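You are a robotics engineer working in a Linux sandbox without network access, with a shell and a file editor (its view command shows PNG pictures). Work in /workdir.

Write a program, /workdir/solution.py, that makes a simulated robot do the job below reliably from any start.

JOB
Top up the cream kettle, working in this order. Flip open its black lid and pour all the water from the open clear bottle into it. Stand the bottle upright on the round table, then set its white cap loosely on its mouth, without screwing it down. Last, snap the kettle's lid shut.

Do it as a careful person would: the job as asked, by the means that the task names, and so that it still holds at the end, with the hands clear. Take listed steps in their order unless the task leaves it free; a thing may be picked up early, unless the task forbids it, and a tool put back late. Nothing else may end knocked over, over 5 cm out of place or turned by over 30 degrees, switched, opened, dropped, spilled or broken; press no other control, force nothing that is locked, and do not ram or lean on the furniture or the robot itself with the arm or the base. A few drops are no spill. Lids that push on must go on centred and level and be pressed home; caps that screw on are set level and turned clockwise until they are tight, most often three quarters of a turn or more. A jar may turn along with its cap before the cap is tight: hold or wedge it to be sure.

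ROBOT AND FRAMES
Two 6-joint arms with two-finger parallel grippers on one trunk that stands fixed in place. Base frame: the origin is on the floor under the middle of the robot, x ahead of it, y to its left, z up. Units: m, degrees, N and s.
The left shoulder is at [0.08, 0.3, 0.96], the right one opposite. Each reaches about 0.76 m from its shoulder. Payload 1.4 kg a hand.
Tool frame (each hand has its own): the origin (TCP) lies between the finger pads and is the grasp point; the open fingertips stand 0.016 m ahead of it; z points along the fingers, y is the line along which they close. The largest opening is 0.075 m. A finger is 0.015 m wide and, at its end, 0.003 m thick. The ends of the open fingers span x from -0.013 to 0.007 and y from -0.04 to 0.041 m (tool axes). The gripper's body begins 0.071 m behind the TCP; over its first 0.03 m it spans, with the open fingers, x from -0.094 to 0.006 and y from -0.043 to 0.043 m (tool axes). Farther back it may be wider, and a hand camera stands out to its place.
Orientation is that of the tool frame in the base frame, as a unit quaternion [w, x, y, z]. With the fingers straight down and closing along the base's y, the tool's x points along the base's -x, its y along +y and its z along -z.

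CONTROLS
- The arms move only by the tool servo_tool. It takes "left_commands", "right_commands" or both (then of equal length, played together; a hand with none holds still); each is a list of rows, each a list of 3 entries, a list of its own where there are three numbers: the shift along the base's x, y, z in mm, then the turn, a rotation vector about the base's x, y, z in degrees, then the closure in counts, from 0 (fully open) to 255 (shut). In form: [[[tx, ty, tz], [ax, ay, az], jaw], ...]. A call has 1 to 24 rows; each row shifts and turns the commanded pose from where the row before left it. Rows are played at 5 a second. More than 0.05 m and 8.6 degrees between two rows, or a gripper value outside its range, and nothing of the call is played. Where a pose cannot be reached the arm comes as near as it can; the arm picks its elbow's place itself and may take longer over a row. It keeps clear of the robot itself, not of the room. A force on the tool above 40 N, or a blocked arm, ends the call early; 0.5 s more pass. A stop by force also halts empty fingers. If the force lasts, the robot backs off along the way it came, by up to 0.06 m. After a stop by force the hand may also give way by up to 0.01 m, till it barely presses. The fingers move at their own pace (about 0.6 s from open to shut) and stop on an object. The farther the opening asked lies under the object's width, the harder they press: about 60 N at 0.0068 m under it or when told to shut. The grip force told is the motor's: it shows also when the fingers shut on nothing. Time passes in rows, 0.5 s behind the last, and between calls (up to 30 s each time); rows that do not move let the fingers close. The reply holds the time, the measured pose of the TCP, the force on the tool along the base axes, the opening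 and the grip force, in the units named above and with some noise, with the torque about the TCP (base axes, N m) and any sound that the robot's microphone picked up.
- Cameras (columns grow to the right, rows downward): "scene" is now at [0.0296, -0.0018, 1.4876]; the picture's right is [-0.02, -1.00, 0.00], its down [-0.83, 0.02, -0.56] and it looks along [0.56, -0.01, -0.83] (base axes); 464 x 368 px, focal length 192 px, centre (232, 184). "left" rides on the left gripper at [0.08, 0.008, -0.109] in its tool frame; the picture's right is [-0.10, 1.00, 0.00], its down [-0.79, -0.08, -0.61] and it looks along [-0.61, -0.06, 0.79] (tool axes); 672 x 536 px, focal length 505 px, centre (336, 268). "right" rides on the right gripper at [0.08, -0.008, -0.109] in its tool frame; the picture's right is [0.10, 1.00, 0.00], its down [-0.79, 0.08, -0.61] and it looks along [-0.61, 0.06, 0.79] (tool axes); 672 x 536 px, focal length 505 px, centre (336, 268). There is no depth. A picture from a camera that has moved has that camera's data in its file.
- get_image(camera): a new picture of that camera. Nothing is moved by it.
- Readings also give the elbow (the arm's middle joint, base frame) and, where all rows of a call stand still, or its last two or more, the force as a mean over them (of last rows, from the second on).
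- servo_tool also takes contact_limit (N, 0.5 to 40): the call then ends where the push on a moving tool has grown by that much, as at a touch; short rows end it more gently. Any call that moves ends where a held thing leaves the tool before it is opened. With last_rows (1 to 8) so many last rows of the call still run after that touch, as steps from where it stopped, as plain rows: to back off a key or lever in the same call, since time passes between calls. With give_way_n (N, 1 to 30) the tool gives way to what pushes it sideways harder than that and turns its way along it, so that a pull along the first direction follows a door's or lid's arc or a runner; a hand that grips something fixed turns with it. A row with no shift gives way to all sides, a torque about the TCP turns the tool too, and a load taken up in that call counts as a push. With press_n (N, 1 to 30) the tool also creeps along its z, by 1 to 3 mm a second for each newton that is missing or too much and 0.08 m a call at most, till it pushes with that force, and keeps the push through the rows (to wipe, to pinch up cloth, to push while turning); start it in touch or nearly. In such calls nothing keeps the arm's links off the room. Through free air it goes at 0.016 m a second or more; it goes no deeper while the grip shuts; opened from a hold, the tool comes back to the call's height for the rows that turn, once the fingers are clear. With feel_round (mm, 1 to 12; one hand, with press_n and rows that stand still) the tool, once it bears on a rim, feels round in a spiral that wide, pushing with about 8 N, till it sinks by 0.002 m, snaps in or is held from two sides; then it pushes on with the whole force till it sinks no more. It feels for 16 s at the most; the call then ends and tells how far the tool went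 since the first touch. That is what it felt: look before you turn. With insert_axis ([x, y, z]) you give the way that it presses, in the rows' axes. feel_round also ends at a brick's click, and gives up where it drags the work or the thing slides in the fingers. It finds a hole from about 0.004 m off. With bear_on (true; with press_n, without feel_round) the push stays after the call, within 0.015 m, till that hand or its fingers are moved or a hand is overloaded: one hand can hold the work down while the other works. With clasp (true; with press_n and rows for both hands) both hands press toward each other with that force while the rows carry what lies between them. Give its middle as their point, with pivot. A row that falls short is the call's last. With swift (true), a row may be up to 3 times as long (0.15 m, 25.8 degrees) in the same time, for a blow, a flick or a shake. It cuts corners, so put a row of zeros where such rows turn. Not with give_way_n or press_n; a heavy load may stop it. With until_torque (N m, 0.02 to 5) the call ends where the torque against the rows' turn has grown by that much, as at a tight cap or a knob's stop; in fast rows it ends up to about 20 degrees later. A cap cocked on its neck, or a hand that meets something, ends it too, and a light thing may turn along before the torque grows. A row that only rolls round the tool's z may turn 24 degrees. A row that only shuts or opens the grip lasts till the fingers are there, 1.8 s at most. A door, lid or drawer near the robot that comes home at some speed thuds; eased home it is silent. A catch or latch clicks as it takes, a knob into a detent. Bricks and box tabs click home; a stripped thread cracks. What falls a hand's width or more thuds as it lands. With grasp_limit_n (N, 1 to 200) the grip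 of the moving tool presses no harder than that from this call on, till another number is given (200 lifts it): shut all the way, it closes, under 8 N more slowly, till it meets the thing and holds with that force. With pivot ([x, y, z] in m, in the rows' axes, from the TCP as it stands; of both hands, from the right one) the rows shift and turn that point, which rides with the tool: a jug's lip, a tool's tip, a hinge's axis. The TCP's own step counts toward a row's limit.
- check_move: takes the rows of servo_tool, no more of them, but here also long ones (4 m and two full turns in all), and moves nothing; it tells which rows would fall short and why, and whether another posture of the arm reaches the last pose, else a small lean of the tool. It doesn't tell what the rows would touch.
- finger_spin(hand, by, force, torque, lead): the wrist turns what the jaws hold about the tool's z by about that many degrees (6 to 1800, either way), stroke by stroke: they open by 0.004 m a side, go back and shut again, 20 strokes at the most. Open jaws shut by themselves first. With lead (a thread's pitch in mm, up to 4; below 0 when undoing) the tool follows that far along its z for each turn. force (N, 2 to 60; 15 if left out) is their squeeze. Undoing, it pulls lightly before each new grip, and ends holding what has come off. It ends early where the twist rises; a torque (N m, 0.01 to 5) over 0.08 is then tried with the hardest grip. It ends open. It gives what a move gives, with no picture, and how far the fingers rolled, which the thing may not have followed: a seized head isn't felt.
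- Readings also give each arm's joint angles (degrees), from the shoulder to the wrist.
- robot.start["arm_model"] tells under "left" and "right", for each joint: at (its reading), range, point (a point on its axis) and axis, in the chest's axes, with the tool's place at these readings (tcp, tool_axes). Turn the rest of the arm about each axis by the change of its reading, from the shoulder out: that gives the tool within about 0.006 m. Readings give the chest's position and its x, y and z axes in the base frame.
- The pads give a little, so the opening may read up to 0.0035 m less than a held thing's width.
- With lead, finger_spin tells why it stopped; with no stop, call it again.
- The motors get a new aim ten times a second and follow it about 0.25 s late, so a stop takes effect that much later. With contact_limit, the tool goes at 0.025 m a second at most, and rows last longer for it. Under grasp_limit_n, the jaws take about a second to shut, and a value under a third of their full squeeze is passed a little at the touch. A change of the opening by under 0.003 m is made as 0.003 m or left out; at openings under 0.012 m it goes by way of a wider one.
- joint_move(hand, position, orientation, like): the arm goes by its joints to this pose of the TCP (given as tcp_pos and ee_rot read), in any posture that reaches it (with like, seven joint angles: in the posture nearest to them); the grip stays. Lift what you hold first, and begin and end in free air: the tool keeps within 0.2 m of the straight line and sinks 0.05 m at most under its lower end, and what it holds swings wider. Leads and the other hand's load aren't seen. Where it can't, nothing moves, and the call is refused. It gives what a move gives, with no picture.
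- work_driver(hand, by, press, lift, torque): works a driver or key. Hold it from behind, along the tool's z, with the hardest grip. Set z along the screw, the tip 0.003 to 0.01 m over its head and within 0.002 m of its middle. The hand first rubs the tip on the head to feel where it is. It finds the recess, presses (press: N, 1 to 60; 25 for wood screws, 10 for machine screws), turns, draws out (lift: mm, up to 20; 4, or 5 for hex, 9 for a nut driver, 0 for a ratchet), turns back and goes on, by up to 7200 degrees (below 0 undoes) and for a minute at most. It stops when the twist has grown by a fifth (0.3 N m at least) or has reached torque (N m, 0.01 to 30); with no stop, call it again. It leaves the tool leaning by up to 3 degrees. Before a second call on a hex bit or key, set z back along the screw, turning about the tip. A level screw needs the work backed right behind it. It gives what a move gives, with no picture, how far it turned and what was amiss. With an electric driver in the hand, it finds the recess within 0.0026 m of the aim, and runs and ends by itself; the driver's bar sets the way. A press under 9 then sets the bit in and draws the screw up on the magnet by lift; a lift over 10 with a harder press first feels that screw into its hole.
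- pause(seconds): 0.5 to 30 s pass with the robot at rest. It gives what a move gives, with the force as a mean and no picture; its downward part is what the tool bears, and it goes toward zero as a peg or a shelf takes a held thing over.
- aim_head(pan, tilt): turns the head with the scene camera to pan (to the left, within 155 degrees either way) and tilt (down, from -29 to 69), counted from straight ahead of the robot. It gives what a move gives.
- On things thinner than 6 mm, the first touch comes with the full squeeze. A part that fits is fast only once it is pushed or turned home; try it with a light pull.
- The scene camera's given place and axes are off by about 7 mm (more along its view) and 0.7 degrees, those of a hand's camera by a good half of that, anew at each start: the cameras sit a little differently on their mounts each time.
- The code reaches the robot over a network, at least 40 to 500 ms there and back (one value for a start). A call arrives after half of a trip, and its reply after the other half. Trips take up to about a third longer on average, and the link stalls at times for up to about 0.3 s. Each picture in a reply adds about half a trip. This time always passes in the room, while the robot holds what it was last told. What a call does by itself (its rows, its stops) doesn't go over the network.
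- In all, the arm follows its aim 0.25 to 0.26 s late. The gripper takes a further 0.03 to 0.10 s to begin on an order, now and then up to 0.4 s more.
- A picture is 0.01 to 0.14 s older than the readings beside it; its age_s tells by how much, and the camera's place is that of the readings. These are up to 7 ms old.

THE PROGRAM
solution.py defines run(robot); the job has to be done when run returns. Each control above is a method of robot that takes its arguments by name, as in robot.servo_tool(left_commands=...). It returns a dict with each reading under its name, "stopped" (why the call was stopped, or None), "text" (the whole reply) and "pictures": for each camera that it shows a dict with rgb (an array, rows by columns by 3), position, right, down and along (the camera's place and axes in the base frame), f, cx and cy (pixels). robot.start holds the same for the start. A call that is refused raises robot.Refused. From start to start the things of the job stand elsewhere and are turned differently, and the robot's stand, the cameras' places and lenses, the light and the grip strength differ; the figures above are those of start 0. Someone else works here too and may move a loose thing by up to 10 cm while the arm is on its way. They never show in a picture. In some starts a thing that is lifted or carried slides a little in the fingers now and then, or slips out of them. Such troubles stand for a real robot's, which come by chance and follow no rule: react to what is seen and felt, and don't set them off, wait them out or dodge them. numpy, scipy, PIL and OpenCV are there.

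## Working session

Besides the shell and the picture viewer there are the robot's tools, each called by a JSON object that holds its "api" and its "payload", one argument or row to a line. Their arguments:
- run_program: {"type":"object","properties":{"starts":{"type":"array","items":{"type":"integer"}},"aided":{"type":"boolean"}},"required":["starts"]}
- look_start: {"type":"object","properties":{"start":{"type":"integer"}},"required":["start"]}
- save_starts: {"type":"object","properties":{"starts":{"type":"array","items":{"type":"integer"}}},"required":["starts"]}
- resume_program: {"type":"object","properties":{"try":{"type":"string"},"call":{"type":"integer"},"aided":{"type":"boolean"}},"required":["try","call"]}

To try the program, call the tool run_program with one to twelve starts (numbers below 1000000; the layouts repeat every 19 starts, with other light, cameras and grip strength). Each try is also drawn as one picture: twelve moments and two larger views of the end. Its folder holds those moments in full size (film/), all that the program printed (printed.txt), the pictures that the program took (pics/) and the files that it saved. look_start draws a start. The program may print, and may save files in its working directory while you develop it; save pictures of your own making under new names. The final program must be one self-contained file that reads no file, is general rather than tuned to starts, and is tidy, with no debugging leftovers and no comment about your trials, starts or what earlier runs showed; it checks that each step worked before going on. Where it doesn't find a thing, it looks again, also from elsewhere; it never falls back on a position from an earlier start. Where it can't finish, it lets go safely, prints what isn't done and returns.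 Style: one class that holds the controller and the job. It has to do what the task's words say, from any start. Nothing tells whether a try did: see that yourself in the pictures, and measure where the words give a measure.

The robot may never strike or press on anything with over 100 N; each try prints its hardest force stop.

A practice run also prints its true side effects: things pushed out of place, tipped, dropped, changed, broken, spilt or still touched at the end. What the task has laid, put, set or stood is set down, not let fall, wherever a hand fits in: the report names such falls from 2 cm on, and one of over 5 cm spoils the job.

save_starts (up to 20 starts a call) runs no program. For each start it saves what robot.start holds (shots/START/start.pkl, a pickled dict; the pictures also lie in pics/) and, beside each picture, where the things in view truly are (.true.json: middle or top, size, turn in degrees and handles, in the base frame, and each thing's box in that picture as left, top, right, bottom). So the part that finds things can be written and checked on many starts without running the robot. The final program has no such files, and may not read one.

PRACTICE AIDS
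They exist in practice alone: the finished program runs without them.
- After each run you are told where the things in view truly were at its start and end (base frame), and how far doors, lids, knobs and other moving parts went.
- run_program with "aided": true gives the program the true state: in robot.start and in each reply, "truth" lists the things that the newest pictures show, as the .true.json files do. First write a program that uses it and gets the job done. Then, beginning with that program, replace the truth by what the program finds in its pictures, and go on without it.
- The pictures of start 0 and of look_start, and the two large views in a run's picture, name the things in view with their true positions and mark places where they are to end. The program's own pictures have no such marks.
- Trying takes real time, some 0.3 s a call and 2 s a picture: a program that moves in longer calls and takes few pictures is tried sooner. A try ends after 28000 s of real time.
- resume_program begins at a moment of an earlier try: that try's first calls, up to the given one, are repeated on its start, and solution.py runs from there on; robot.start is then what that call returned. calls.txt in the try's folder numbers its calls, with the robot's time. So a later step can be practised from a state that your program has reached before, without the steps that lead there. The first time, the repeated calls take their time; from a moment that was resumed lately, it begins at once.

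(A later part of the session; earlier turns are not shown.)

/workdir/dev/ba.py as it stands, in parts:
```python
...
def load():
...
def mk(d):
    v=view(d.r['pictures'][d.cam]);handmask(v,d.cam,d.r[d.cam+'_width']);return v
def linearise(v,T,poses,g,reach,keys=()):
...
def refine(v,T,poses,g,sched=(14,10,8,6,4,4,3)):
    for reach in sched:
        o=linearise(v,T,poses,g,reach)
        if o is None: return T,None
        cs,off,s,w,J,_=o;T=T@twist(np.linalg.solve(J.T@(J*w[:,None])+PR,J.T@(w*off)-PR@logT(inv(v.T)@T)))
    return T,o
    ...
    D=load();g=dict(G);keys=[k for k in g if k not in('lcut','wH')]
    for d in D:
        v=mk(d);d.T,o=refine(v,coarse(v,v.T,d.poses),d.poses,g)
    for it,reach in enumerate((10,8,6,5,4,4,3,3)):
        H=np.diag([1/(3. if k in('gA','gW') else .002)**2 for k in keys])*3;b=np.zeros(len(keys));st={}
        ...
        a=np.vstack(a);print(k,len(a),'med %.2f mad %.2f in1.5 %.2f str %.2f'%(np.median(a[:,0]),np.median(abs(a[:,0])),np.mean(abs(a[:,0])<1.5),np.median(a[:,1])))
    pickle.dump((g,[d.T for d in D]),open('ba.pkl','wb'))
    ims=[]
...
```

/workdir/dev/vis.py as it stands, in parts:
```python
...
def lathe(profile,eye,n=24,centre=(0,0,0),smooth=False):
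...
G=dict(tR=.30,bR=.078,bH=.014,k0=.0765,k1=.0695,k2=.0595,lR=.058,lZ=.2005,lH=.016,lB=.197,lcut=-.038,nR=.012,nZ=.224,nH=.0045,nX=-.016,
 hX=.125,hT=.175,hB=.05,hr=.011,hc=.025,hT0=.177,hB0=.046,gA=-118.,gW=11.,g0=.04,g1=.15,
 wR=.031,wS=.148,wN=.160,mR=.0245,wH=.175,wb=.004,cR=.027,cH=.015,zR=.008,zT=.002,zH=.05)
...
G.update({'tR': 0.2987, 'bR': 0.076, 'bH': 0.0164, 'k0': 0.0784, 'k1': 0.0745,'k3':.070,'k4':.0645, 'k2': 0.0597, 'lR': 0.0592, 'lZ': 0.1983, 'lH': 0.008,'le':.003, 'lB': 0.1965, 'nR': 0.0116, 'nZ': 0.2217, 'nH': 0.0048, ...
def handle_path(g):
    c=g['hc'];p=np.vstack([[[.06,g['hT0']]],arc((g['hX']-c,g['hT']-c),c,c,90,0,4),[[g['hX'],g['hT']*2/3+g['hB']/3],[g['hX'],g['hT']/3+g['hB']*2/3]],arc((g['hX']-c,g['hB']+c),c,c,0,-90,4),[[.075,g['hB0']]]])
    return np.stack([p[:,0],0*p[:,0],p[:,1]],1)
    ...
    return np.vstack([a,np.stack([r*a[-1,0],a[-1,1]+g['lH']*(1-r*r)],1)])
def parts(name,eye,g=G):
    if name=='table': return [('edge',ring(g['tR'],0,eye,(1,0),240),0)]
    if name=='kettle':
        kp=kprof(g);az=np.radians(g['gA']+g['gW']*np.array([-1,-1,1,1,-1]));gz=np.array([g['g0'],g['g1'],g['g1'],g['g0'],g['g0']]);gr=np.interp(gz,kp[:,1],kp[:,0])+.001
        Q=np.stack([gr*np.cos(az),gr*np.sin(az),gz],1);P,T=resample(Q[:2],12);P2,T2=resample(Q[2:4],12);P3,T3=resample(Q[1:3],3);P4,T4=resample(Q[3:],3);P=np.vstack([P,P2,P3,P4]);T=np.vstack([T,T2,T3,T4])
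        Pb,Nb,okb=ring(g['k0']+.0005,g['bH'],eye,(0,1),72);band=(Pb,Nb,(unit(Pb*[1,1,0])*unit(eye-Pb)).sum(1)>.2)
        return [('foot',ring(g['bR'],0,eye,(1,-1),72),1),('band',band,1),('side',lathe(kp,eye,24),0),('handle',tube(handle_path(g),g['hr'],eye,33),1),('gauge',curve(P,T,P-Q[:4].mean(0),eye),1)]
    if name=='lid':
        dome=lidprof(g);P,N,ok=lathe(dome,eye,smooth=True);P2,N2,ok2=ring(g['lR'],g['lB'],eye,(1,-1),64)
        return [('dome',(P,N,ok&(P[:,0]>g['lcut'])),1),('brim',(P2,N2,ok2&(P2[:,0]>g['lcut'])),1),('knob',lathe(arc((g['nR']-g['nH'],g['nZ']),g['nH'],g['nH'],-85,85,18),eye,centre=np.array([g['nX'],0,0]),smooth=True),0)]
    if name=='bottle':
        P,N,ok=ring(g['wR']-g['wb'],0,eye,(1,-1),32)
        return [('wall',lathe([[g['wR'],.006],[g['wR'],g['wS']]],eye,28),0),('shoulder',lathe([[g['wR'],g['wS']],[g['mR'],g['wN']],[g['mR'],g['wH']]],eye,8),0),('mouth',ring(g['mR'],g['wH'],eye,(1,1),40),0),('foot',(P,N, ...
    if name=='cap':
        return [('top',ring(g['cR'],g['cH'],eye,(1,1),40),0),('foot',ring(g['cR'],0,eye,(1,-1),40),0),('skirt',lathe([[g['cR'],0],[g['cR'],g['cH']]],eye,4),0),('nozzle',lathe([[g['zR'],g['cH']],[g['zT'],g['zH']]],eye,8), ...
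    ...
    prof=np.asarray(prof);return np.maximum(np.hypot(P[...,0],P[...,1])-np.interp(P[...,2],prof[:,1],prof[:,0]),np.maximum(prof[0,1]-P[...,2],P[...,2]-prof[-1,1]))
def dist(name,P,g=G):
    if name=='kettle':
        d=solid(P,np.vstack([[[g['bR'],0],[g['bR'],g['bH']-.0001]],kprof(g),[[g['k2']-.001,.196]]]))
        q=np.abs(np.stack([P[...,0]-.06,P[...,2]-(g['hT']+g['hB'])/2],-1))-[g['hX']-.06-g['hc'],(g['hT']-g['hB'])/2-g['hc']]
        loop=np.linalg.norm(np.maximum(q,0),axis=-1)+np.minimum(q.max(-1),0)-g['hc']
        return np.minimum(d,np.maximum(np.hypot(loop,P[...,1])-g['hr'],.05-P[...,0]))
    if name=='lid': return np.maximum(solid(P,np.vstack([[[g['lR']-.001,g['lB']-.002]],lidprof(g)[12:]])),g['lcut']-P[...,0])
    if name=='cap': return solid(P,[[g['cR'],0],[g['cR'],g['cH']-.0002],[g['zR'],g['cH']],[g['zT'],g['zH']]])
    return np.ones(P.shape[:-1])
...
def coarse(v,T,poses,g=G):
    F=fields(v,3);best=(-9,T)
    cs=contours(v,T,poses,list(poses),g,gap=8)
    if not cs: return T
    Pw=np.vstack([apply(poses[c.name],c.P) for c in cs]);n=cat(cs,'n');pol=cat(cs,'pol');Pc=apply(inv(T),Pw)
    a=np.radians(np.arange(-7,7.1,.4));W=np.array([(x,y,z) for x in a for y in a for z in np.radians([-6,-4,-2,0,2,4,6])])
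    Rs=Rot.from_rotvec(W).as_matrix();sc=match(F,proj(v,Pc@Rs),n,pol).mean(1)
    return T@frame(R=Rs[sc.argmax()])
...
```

```bash
cd /workdir/dev; python3 - <<'E'
s=open('vis.py').read()
s=s.replace("def parts(name,eye,g=G):","""def parts(name,eye,g=G):
    o=np.array([{'kettle':g['kX'],'lid':g['lX']}.get(name,0),0,0])
    return [(l,(P+o,N,ok),p) for l,(P,N,ok),p in parts0(name,eye-o,g)]
def parts0(name,eye,g=G):""")
s=s.replace("('side',lathe(kp,eye,24),0)","('side',(lambda o:(o[0],o[1],o[2]&((o[0][:,0]>-.035)|(o[0][:,2]<.14))))(lathe(kp,eye,24)),0)")
s=s.replace("def dist(name,P,g=G):","def dist(name,P,g=G):\n    P=P-np.array([{'kettle':g['kX'],'lid':g['lX']}.get(name,0),0,0])")
s=s.replace("def handle_path","G.update(pickle.load(open('ba.pkl','rb'))[0]);G.setdefault('kX',0.);G.setdefault('lX',0.)\ndef handle_path")
open('vis.py','w').write(s)
s=open('ba.py').read()
s=s.replace("""    for d in D:
        v=mk(d);d.T,o=refine(v,coarse(v,v.T,d.poses),d.poses,g)
""","""    good=[]
    for d,T in zip(D,pickle.load(open('ba.pkl','rb'))[1]):
        v=mk(d);d.T=T;o=linearise(v,T,d.poses,g,3)
        if o is not None and np.mean(abs(o[1])<1.5)>.7: good.append(d)
    D=good;print(len(D))
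""").replace("(10,8,6,5,4,4,3,3)","(5,5,4,4,4,3,3,3,3,3)").replace("open('ba.pkl','wb')","open('ba2.pkl','wb')")
s=s[:s.index("    ims=[]\n")]
open('ba_b.py','w').write(s)
E
time python3 ba_b.py
```

```text
131
{'tR': 0.2985, 'bR': 0.0754, 'bH': 0.0164, 'k0': 0.078, 'k1': 0.0749, 'k2': 0.0598, 'lR': 0.059, 'lZ': 0.1976, 'lH': 0.0056, 'lB': 0.1963, 'lcut': -0.038, 'nR': 0.0116, 'nZ': 0.2215, 'nH': 0.0049, 'nX': -0.013, 'hX': 0.1226, 'hT': 0.1805, 'hB': 0.0407, 'hr': 0.0114, 'hc': 0.0285, 'hT0': 0.1771, 'hB0': 0.0357, 'gA': -102.2461, 'gW': 9.7545, 'g0': 0.0424, 'g1': 0.1444, 'wR': 0.0308, 'wS': 0.1498, 'wN': 0.16, 'mR': 0.0238, 'wH': 0.175, 'wb': 0.0043, 'cR': 0.0268, 'cH': 0.0142, 'zR': 0.0083, 'zT': 0.0017, 'zH': 0.05, 'k3': 0.0697, 'k4': 0.0647, 'le': 0.005, 'kX': -0.0032, 'lX': -0.003}
table.edge 7219 med -0.03 mad 0.16 in1.5 0.90 str 0.76
kettle.foot 1530 med -0.20 mad 0.77 in1.5 0.72 str 0.81
kettle.band 1211 med 0.00 mad 0.16 in1.5 0.94 str 0.83
kettle.side 2987 med 0.00 mad 0.48 in1.5 0.85 str 0.70
kettle.handle 2466 med -0.08 mad 0.63 in1.5 0.76 str 0.82
lid.dome 2044 med -0.13 mad 0.48 in1.5 0.81 str 0.73
lid.brim 1795 med 0.00 mad 0.34 in1.5 0.87 str 0.84
lid.knob 1229 med -0.01 mad 0.32 in1.5 0.95 str 0.85
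bottle.wall 3579 med -0.01 mad 0.14 in1.5 0.97 str 0.84
bottle.shoulder 1023 med 0.02 mad 0.21 in1.5 0.93 str 0.82
bottle.mouth 2337 med 0.02 mad 0.38 in1.5 0.88 str 0.70
cap.top 1680 med -0.04 mad 0.26 in1.5 0.94 str 0.70
cap.foot 958 med -0.04 mad 0.28 in1.5 0.91 str 0.76
cap.skirt 367 med 0.26 mad 0.90 in1.5 0.87 str 0.72
cap.nozzle 757 med -0.01 mad 0.31 in1.5 0.90 str 0.55
bottle.foot 343 med -0.12 mad 0.62 in1.5 0.92 str 0.75
kettle.gauge 894 med 0.00 mad 0.28 in1.5 0.83 str 0.82
real	1m34.151s
user	1m59.430s
sys	0m0.586s
```

```bash
cd /workdir && ls -la . src dev runs && cat src/a_geom.py
```

```text
.:
total 44
drwxr-xr-x  8 agent agent 4096 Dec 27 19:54 .
drwxr-xr-x 22 root  root  4096 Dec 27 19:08 ..
drwxr-xr-x  2 agent agent 4096 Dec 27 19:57 dev
drwxr-xr-x  2 agent agent 4096 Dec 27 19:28 pics
drwxr-xr-x 11 agent agent 4096 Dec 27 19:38 runs
drwxr-xr-x 21 agent agent 4096 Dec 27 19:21 shots
-rw-r--r--  1 agent agent 7199 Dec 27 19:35 solution.py
drwxr-xr-x  2 agent agent 4096 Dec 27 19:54 src
drwxr-xr-x  3 agent agent 4096 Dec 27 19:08 start0
-rw-r--r--  1 agent agent  469 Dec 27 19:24 tab.py

dev:
total 220
drwxr-xr-x 2 agent agent  4096 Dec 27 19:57 .
drwxr-xr-x 8 agent agent  4096 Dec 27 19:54 ..
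-rw-r--r-- 1 agent agent   855 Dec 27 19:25 am.py
-rw-r--r-- 1 agent agent 23483 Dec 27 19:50 ba.pkl
-rw-r--r-- 1 agent agent  3476 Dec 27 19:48 ba.py
-rw-r--r-- 1 agent agent 22125 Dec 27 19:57 ba2.pkl
-rw-r--r-- 1 agent agent  2984 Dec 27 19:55 ba_b.py
-rw-r--r-- 1 agent agent  1964 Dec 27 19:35 base.py
-rw-r--r-- 1 agent agent  1110 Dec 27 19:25 e1.py
-rw-r--r-- 1 agent agent   865 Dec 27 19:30 e2.py
-rw-r--r-- 1 agent agent  3034 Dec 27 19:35 e3.py
-rw-r--r-- 1 agent agent 91332 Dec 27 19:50 err.pkl
-rw-r--r-- 1 agent agent   703 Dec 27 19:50 err.py
-rw-r--r-- 1 agent agent   901 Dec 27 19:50 err2.py
-rw-r--r-- 1 agent agent  2815 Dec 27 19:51 fing.py
-rw-r--r-- 1 agent agent  2770 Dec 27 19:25 kin.py
-rw-r--r-- 1 agent agent  2201 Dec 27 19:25 kin0.py
-rw-r--r-- 1 agent agent   708 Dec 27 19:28 mos.py
-rw-r--r-- 1 agent agent   848 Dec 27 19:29 ov.py
-rw-r--r-- 1 agent agent  2004 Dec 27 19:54 t1.py
-rw-r--r-- 1 agent agent 11952 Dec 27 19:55 vis.py

runs:
total 44
drwxr-xr-x 11 agent agent 4096 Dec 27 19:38 .
drwxr-xr-x  8 agent agent 4096 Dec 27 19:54 ..
drwxr-xr-x  3 agent agent 4096 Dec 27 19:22 002_start1
drwxr-xr-x  4 agent agent 4096 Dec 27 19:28 003_start0
drwxr-xr-x  4 agent agent 4096 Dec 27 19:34 004_start0
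drwxr-xr-x  4 agent agent 4096 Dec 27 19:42 005_start1
drwxr-xr-x  4 agent agent 4096 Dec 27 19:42 005_start12
drwxr-xr-x  4 agent agent 4096 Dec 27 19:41 005_start14
drwxr-xr-x  4 agent agent 4096 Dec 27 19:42 005_start3
drwxr-xr-x  4 agent agent 4096 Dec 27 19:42 005_start4
drwxr-xr-x  4 agent agent 4096 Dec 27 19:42 005_start8

src:
total 48
drwxr-xr-x 2 agent agent  4096 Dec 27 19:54 .
drwxr-xr-x 8 agent agent  4096 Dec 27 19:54 ..
-rw-r--r-- 1 agent agent 19335 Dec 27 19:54 a_geom.py
-rw-r--r-- 1 agent agent 16761 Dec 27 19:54 b_est.py
"""Top up a kettle from a bottle, cap the bottle and shut the kettle's lid.

The things are found by matching their outlines with the edges in the pictures. One Kalman
filter holds their poses together with the errors of the arms and cameras, so every picture
also calibrates the arm that took it. Moves are planned for reach and clearance in that model.
Units: m, and degrees wherever an angle is named.
"""
from itertools import product
from types import SimpleNamespace

import cv2
import numpy as np
from numpy.linalg import inv, norm
from scipy.spatial.transform import Rotation

X, Y, Z = np.eye(3)


# ---------------------------------------------------------------- frames (4 x 4, also in stacks)

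def frame(position=(0, 0, 0), axes=np.eye(3)):
    position, axes = np.asarray(position, float), np.asarray(axes, float)
    pose = np.zeros(np.broadcast_shapes(position.shape[:-1], axes.shape[:-2]) + (4, 4))
    pose[..., :3, :3], pose[..., :3, 3], pose[..., 3, 3] = axes, position, 1
    return pose


def turn(axis, degrees):
    angle = np.radians(degrees)[..., None, None]
    cross = np.cross(np.eye(3), axis)
    return frame(axes=np.eye(3) + np.sin(angle) * cross + (1 - np.cos(angle)) * (cross @ cross))


def twist(vector):
    """The frame of a shift and a rotation vector (radians)."""
    return frame(vector[:3], cv2.Rodrigues(np.array(vector[3:], float))[0])


def untwist(pose):
    return np.concatenate([pose[..., :3, 3], Rotation.from_matrix(pose[..., :3, :3]).as_rotvec()], -1)


def apply(pose, points):
    points = np.asarray(points, float)
    if points.ndim == 1:
        return pose[..., :3, :3] @ points + pose[..., :3, 3]
    return points @ np.swapaxes(pose[..., :3, :3], -1, -2) + pose[..., None, :3, 3]


def unit(vectors):
    return vectors / np.maximum(norm(vectors, axis=-1, keepdims=True), 1e-12)


def bearing(vector):
    return np.degrees(np.arctan2(vector[..., 1], vector[..., 0]))


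def lean(pose):
    """The angle between a frame's z axis and the vertical."""
    return np.degrees(np.arccos(np.clip(pose[..., 2, 2], -1, 1)))


def apart(a, b):
    """The distance and the angle between two poses."""
    cosine = ((a[..., :3, :3] * b[..., :3, :3]).sum((-1, -2)) - 1) / 2
    return norm(a[..., :3, 3] - b[..., :3, 3], axis=-1), np.degrees(np.arccos(np.clip(cosine, -1, 1)))


def between(a, b, step=0.01, degrees=3.0):
    """Evenly spaced poses from a to b, without a."""
    distance, angle = apart(a, b)
    count = int(max(distance / step, angle / degrees)) + 1
    share = np.arange(1, count + 1)[:, None] / count
    spin = Rotation.from_matrix(b[:3, :3] @ a[:3, :3].T).as_rotvec()
    return frame(a[:3, 3] + share * (b[:3, 3] - a[:3, 3]),
                 Rotation.from_rotvec(share * spin).as_matrix() @ a[:3, :3])


def grid(*values):
    """All combinations of the values, one array for each."""
    return np.array(list(product(*values)), float).T


# ---------------------------------------------------------------- the arms
# Joints here: pan (to the left), shoulder, elbow, wrist pitch, wrist yaw (to the left), roll.

SIDE = {"left": 1.0, "right": -1.0}
OTHER = {"left": "right", "right": "left"}
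UPPER_ARM, FOREARM, WRIST = 0.264, np.array([0.245, 0, 0.06]), 0.074
WRIST_TO_TCP = np.array([0.044, 0, 0.1664])
LEVEL_TOOL = frame(axes=[[0, 0, 1], [0, 1, 0], [-1, 0, 0]])
LOWEST, HIGHEST = np.array([[-140, -88, 2, -88, -88, -118], [140, 118, 175, 88, 88, 118]], float)
OPENING = 0.075


def arm_base(hand):
    return np.array([0.06, 0.3 * SIDE[hand], 0.96])


def tool_pose(position, yaw, pitch, roll=0.0):
    """The tool pointing along yaw, dipped by pitch, with its camera underneath at no roll."""
    return frame(position) @ turn(Z, yaw) @ turn(Y, pitch) @ turn(X, roll) @ LEVEL_TOOL


def arm_chain(hand, q):
    """The frames of shoulder, elbow, wrist pitch joint, wrist centre and tool."""
    q = np.asarray(q, float)
    shoulder = frame(arm_base(hand)) @ turn(Z, q[..., 0]) @ frame(0.02 * X) @ turn(Y, q[..., 1])
    elbow = shoulder @ frame(UPPER_ARM * Z) @ turn(Y, q[..., 2] - 90)
    pitch = elbow @ frame(FOREARM) @ turn(Y, q[..., 3])
    wrist = pitch @ frame(WRIST * X)
    tool = wrist @ turn(Z, q[..., 4]) @ turn(X, q[..., 5]) @ LEVEL_TOOL @ frame(WRIST_TO_TCP)
    return shoulder, elbow, pitch, wrist, tool


def forward(hand, q):
    return arm_chain(hand, q)[-1]


def inverse(hand, pose):
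    """The joint angles of a tool pose and the room left to the limits (degrees, or mm of reach)."""
    wrist = apply(pose, -WRIST_TO_TCP) - arm_base(hand)
    pan = bearing(wrist)
    axes = turn(Z, -pan) @ pose
    pitch = np.arctan2(-axes[..., 2, 2], axes[..., 0, 2])
    up = np.sin(pitch)[..., None] * axes[..., 0, :2] + np.cos(pitch)[..., None] * axes[..., 2, :2]
    out = np.hypot(wrist[..., 0], wrist[..., 1]) - 0.02 - WRIST * np.cos(pitch)
    high = wrist[..., 2] + WRIST * np.sin(pitch)
    span, fore = np.hypot(out, high), norm(FOREARM)
    bend = np.arccos(np.clip((span ** 2 - UPPER_ARM ** 2 - fore ** 2) / (2 * UPPER_ARM * fore), -1, 1))
    shoulder = np.arctan2(out, high) - np.arctan2(fore * np.sin(bend), UPPER_ARM + fore * np.cos(bend))
    elbow = bend + np.arctan2(FOREARM[2], FOREARM[0])
    q = np.degrees(np.stack([np.radians(pan), shoulder, elbow,
                             (pitch - shoulder - elbow + 1.5 * np.pi) % (2 * np.pi) - np.pi,
                             np.arcsin(np.clip(axes[..., 1, 2], -1, 1)),
                             np.arctan2(up[..., 1], -up[..., 0])], -1))
    return q, np.minimum(np.minimum(q - LOWEST, HIGHEST - q).min(-1), 1000 * (UPPER_ARM + fore - span))


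def hand_balls(opening, fingertips=True):
    """Balls (x, y, z, radius) in the tool frame that fill the gripper and its camera."""
    finger = [(0.000, 0.006, -0.014, 0.006), (-0.013, 0.005, -0.014, 0.006), (-0.025, 0.005, -0.014, 0.005),
              (-0.003, 0.010, -0.031, 0.009), (-0.022, 0.010, -0.031, 0.009), (-0.040, 0.008, -0.031, 0.008),
              (-0.008, 0.016, -0.054, 0.015), (-0.036, 0.016, -0.054, 0.015), (-0.060, 0.016, -0.056, 0.015),
              (-0.082, 0.016, -0.062, 0.013)]
    if fingertips:
        finger += [(0.002, 0.002, 0.013, 0.003), (-0.004, 0.002, 0.013, 0.003),
                   (0.002, 0.003, 0.000, 0.004), (-0.013, 0.003, 0.000, 0.004)]
    balls = [(x, side * (opening / 2 + y), z, r) for x, y, z, r in finger for side in (1, -1)]
    balls += [(x, y, -0.085, 0.016) for x in (-0.078, -0.055, -0.032, -0.009) for y in (-0.04, -0.014, 0.014, 0.04)]
    balls += [(-0.044, 0, z, 0.034) for z in (-0.11, -0.14, -0.17)]
    balls += [(0.01, 0, -0.12, 0.01), (0.035, 0, -0.12, 0.012), (0.06, 0, -0.12, 0.014), (0.088, 0, -0.12, 0.026)]
    return np.array(balls)


def arm_balls(hand, q, in_hand):
    """The centres and radii of the balls that fill an arm, given those in its tool frame."""
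    shoulder, elbow, pitch, wrist, tool = arm_chain(hand, q)
    parts = [(shoulder, [(0, 0, z, 0.05) for z in (0.07, 0.14, 0.2, 0.264)]),
             (elbow, [(x, 0, 0.06, 0.04) for x in (0.06, 0.12, 0.18, 0.245)]),
             (wrist, [(-0.04, 0, 0.03, 0.03), (0, 0, 0.068, 0.042)]), (tool, in_hand)]
    return (np.concatenate([apply(link, np.array(balls)[:, :3]) for link, balls in parts], -2),
            np.concatenate([np.array(balls)[:, 3] for _, balls in parts]))


# ---------------------------------------------------------------- the things
# Each frame lies under the thing's axis at its foot. The kettle's x points to its handle, and
# the lid has the kettle's frame while it is shut. Profiles are rows of (radius, height).

def arc(centre, radius, first, last, count):
    angle = np.radians(np.linspace(first, last, count))
    return centre + radius * np.stack([np.cos(angle), np.sin(angle)], 1)


TABLE_TOP, TABLE_RADIUS = 0.72, 0.2986
KETTLE_WALL = np.array([(0.0778, 0.0161), (0.0745, 0.06), (0.0695, 0.105), (0.0646, 0.15), (0.0596, 0.19)])
KETTLE_FOOT, KETTLE_RIM, KETTLE_MOUTH = 0.0759, 0.196, 0.055
HANDLE = np.insert(np.vstack([(0.06, 0.1771), arc((0.0936, 0.1514), 0.029, 90, 0, 4), (0.1226, 0.134),
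                              (0.1226, 0.087), arc((0.0936, 0.0694), 0.029, 0, -90, 4), (0.075, 0.0357)]), 1, 0, 1)
HANDLE_RADIUS = 0.0114
GAUGE = np.array([(r * np.cos(np.radians(a)), r * np.sin(np.radians(a)), z) for a, r, z in
                  ((-112.8, 0.0768, 0.0433), (-112.8, 0.0662, 0.145), (-93.3, 0.0662, 0.145), (-93.3, 0.0768, 0.0433))])
SWITCH, SPOUT = np.array([0.047, -0.096, 0.022]), np.array([-0.062, 0, 0.18])
LID_DOME = np.vstack([arc((0.054, 0.1977), 0.0049, -15, 72, 40),
                      [(0.0555 * r, 0.2024 + 0.0056 * (1 - r * r)) for r in np.linspace(0.97, 0.05, 29)]])
LID_RADIUS, LID_BRIM, LID_CUT, LID_OPEN = 0.0589, 0.1964, -0.039, 82.0
HINGE, KNOB = np.array([0.0585, 0, 0.199]), np.array([-0.0129, 0, 0.2217])
KNOB_HEAD = arc((0.0067, KNOB[2]), 0.0049, -85, 85, 18)
BOTTLE = np.array([(0.0308, 0.006), (0.0308, 0.1498), (0.0238, 0.1602), (0.0238, 0.175)])
BOTTLE_RADIUS, (MOUTH_RADIUS, BOTTLE_HEIGHT) = BOTTLE[0, 0], BOTTLE[-1]
CAP_RADIUS, CAP_SKIRT = 0.0268, 0.0143
NOZZLE = np.array([(0.0083, CAP_SKIRT), (0.0017, 0.05)])
FINGER = np.array([(0.0055, 0.022, -0.0465), (0.0053, 0.0075, -0.0113), (0.0053, 0.0026, 0.016),
                   (0.0048, 0, 0.0154), (-0.0057, 0, 0.0154), (-0.0188, 0, 0.0006), (-0.0568, 0.003, -0.038)])
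EXTENT = {"kettle": ((0.02, 0, 0.1), 0.13), "lid": ((0, 0, 0.205), 0.06),
          "bottle": ((0, 0, 0.09), 0.095), "cap": ((0, 0, 0.02), 0.035)}


def lid_turn(degrees):
    return frame(HINGE) @ turn(Y, degrees) @ frame(-HINGE)


def distance_to(name, points):
    """How far points in a thing's frame lie outside it."""
    x, y, z = np.moveaxis(points, -1, 0)
    radius = np.hypot(x, y)

    def outside(side, low, high):
        end = np.maximum(low - z, z - high)
        return np.where((side > 0) & (end > 0), np.hypot(side, end), np.maximum(side, end))

    def lathed(profile, low):
        return outside(radius - np.interp(z, profile[:, 1], profile[:, 0]), low, profile[-1, 1])

    if name == "table":
        return outside(radius - TABLE_RADIUS, -0.03, 0)
    if name == "kettle":
        dx, dz = np.abs(x - 0.06) - 0.0336, np.abs(z - 0.1104) - 0.041
        loop = np.hypot(np.maximum(dx, 0), np.maximum(dz, 0)) + np.minimum(np.maximum(dx, dz), 0) - 0.029
        body = np.vstack([(KETTLE_FOOT - 0.001, 0), KETTLE_WALL, (LID_RADIUS - 0.001, KETTLE_RIM)])
        return np.minimum.reduce([lathed(body, 0), np.maximum(np.hypot(loop, y) - HANDLE_RADIUS, 0.05 - x),
                                  outside(np.hypot(x - SPOUT[0], y) - 0.021, 0.165, KETTLE_RIM),
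                                  outside(np.hypot(x - SWITCH[0], y - SWITCH[1]) - 0.02, 0.017, 0.027)])
    if name == "lid":
        plate = outside(radius - LID_RADIUS + 0.001, LID_BRIM, np.interp(radius, *LID_DOME[:10:-1].T))
        return np.maximum(plate, LID_CUT - x)
    if name == "knob":
        return outside(np.hypot(x - KNOB[0], y) - 0.012, LID_BRIM, KNOB[2] + 0.005)
    if name == "bottle":
        return lathed(BOTTLE, 0)
    return np.minimum(outside(radius - CAP_RADIUS, 0, CAP_SKIRT), lathed(NOZZLE, 0))


def thing_balls(name):
    """Balls that fill a thing that is carried."""
    if name == "bottle":
        balls = [(0, 0, z, BOTTLE_RADIUS) for z in np.linspace(0.031, 0.14, 7)]
        rings = (0.026, 0.005), (0.019, BOTTLE_HEIGHT - 0.005)
    else:
        balls, rings = [(0, 0, 0.025, 0.008), (0, 0, 0.044, 0.006)], [(0.022, 0.005)]
    return np.array(balls + [(x, y, z, 0.005) for r, z in rings for x, y in arc(0, r, 0, 324, 10)])


# Outlines as seen from an eye: points, outward normals across the line of sight, and validity.

def along(corners, count):
    """Points and directions along a line through the corners, the same number on each stretch."""
    at = (np.arange(count) + 0.5) / count * (len(corners) - 1)
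    stretch = np.diff(corners, axis=0)[at.astype(int)]
    return corners[at.astype(int)] + stretch * (at % 1)[:, None], unit(stretch)


def silhouette(profile, eye, count=None, centre=np.zeros(3)):
    points, tangents = along(profile, count) if count else (profile, unit(np.gradient(profile, axis=0)))
    (r, z), (down, out), eye = points.T, tangents.T, eye - centre
    cosine = (r + down * (eye[2] - z) / np.maximum(out, 1e-6)) / max(np.hypot(*eye[:2]), 1e-6)
    angle = np.arctan2(eye[1], eye[0]) + np.arccos(np.clip(cosine, -1, 1)) * [[1], [-1]]
    radial = np.stack([np.cos(angle), np.sin(angle), 0 * angle], -1)
    return ((radial * r[:, None] + z[:, None] * Z + centre).reshape(-1, 3),
            (radial * out[:, None] - down[:, None] * Z).reshape(-1, 3), np.tile(np.abs(cosine) < 1, 2))


def crease(points, tangents, outward, eye):
    normals = unit(np.cross(tangents, points - eye))
    return points, normals * np.where((normals * outward).sum(-1) < 0, -1, 1)[:, None], np.ones(len(points), bool)


def ring(radius, height, eye, out, up, count):
    radial = np.insert(arc(0, 1, 0, 360, count + 1)[1:], 2, 0, 1)
    return crease(radius * radial + height * Z, np.cross(Z, radial), out * radial + up * Z, eye)


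def tube(path, radius, eye, count):
    axis, tangents = along(path, count)
    sight = axis - eye - tangents * ((axis - eye) * tangents).sum(1)[:, None]
    sine = np.minimum(radius / norm(sight, axis=1, keepdims=True), 1)
    side = np.cross(tangents, unit(sight)) * np.sqrt(1 - sine ** 2)
    normals = np.vstack([side - unit(sight) * sine, -side - unit(sight) * sine])
    return np.vstack([axis, axis]) + radius * normals, normals, np.ones(2 * count, bool)


def only(outline, test):
    return outline[0], outline[1], outline[2] & test(outline[0])


def outlines(name, eye):
    """A thing's outlines, each with a flag that tells whether its inner side is the darker one."""
    def facing(points):
        return (unit(points * [1, 1, 0]) * unit(eye - points)).sum(1) > 0.2

    def off_spout(points):
        return (points[:, 0] > -0.035) | (points[:, 2] < 0.14)

    def on_lid(points):
        return points[:, 0] > LID_CUT

    if name == "table":
        return [(ring(TABLE_RADIUS, 0, eye, 1, 0, 240), False)]
    if name == "kettle":
        sides = [along(GAUGE[[i - 1, i]], 12 if i % 2 else 3) for i in range(4)]
        points, tangents = (np.vstack(part) for part in zip(*sides))
        return [(ring(KETTLE_FOOT, 0, eye, 1, -1, 72), True),
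                (only(ring(KETTLE_WALL[0, 0] + 0.0005, KETTLE_WALL[0, 1], eye, 0, 1, 72), facing), True),
                (only(silhouette(KETTLE_WALL, eye, 28), off_spout), False),
                (tube(HANDLE, HANDLE_RADIUS, eye, 33), True),
                (only(crease(points, tangents, points - GAUGE.mean(0), eye), facing), True)]
    if name == "lid":
        cut = np.array([(LID_CUT, y, LID_BRIM + 0.004) for y in np.linspace(-0.04, 0.04, 14)])
        return [(only(silhouette(LID_DOME, eye), on_lid), True),
                (only(ring(LID_RADIUS, LID_BRIM, eye, 1, -1, 64), on_lid), True),
                (only(crease(cut, Y, -X, eye), lambda points: points[:, 2] > eye[2] + 0.05), True),
                (silhouette(KNOB_HEAD, eye, centre=KNOB * X), False)]
    if name == "bottle":
        return [(silhouette(BOTTLE[:2], eye, 28), False), (silhouette(BOTTLE[1:], eye, 8), False),
                (ring(MOUTH_RADIUS, BOTTLE_HEIGHT, eye, 1, 1, 40), False),
                (only(ring(0.0265, 0, eye, 1, -1, 32), lambda p: ((eye - p) * (unit(p) - Z)).sum(1) > 0), False)]
    if name == "cap":
        return [(ring(CAP_RADIUS, CAP_SKIRT, eye, 1, 1, 40), False), (ring(CAP_RADIUS, 0, eye, 1, -1, 40), False),
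                (silhouette(np.array([(CAP_RADIUS, 0), (CAP_RADIUS, CAP_SKIRT)]), eye, 4), False),
                (silhouette(NOZZLE, eye, 8), False)]
    fingers = []
    for side in (1, -1):
        stretches = [along((FINGER[i:i + 2] + OPENING / 2 * Y) * [1, side, 1], count)
                     for i, count in enumerate((14, 10, 3, 4, 8, 12))]
        points, tangents = (np.vstack(part) for part in zip(*stretches))
        fingers.append((crease(points, tangents, side * np.cross(points - eye, tangents), eye), True))
    return fingers


# ---------------------------------------------------------------- pictures

def read_picture(camera, picture):
    lab = cv2.cvtColor(np.asarray(picture["rgb"], np.float32) / 255, cv2.COLOR_RGB2Lab)
    lab[..., 0] *= np.clip(75 / np.percentile(lab[..., 0], 85), 0.9, 1.8)
    lab[..., 1:] = cv2.GaussianBlur(lab[..., 1:], (0, 0), 1.0)
    lab = cv2.GaussianBlur(lab, (0, 0), 0.6)
    gx, gy = (cv2.Sobel(lab, cv2.CV_32F, *order, scale=1 / 8) for order in ((1, 0), (0, 1)))
    direction = np.dstack([(gx * gx - gy * gy).sum(-1), 2 * (gx * gy).sum(-1)])
    slope = np.dstack([gx[..., 0], gy[..., 0]])
    edges = np.dstack([direction / ((gx * gx + gy * gy).sum(-1, keepdims=True) + 1),
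                       1.2 * slope / np.sqrt((slope * slope).sum(-1, keepdims=True) + 16)])
    left, _, right = np.linalg.svd(np.array([picture["right"], picture["down"], picture["along"]], float).T)
    return SimpleNamespace(camera=camera, lab=lab, edges=edges, pose=frame(picture["position"], left @ right),
                           f=picture["f"], centre=np.array([picture["cx"], picture["cy"]]) - 0.5,
                           free=np.ones(lab.shape[:2], bool), grain=0.4 if camera == "scene" else 1.0)


def project(view, points):
    return points[..., :2] / np.maximum(points[..., 2:], 1e-3) * view.f + view.centre


def sample(image, pixels, border=cv2.BORDER_CONSTANT):
    return np.concatenate([cv2.remap(image, pixels[i:i + 30000].astype(np.float32), None, cv2.INTER_LINEAR,
                                     borderMode=border) for i in range(0, len(pixels), 30000)])


def edge_field(view, blur, masked=True):
    edges = view.edges * view.free[..., None] if masked else view.edges
    return cv2.GaussianBlur(edges, (0, 0), blur) if blur else edges


def agreement(field, pixels, normals, dark):
    """How well the picture's edges run along outline points: near 1 on an edge, near 0 by chance."""
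    found, (nx, ny) = sample(field, pixels), np.moveaxis(normals, -1, 0)
    return np.where(dark, found[..., 2] * nx + found[..., 3] * ny,
                    found[..., 0] * (nx * nx - ny * ny) + found[..., 1] * 2 * nx * ny)


def nearest_edges(view, marks, reach):
    """The offset along each mark's normal to the likeliest edge, and that edge's strength."""
    step = 0.5 if reach < 4 else 1.0
    steps = np.arange(-np.ceil(reach) - 1, np.ceil(reach) + 1.01, step)
    across = marks.pixels[:, None] + marks.normals[:, None] * steps[:, None]
    tangents = (marks.normals[:, ::-1] * [1, -1])[:, None] * view.grain
    profile = sum(sample(view.lab, across + k * tangents, cv2.BORDER_REPLICATE) for k in (-1.5, 0, 1.5)) / 3
    slope = np.gradient(profile, step, axis=1)
    size = np.where(marks.dark[:, None], np.maximum(slope[..., 0], 0) / 2, np.sqrt((slope ** 2 * [1, 2, 2]).sum(-1)))
    before, here, after = size[:, :-2], size[:, 1:-1], size[:, 2:]
    strength = here / (here + 1.5) * ((here >= before) & (here > after))
    offset = steps[1:-1] + step * np.clip((before - after) / np.minimum(2 * (before + after) - 4 * here, -1e-6), -1, 1)
    best = np.arange(len(size)), (strength * np.exp(-0.5 * (steps[1:-1] / reach) ** 2)).argmax(1)
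    return offset[best], strength[best]
```

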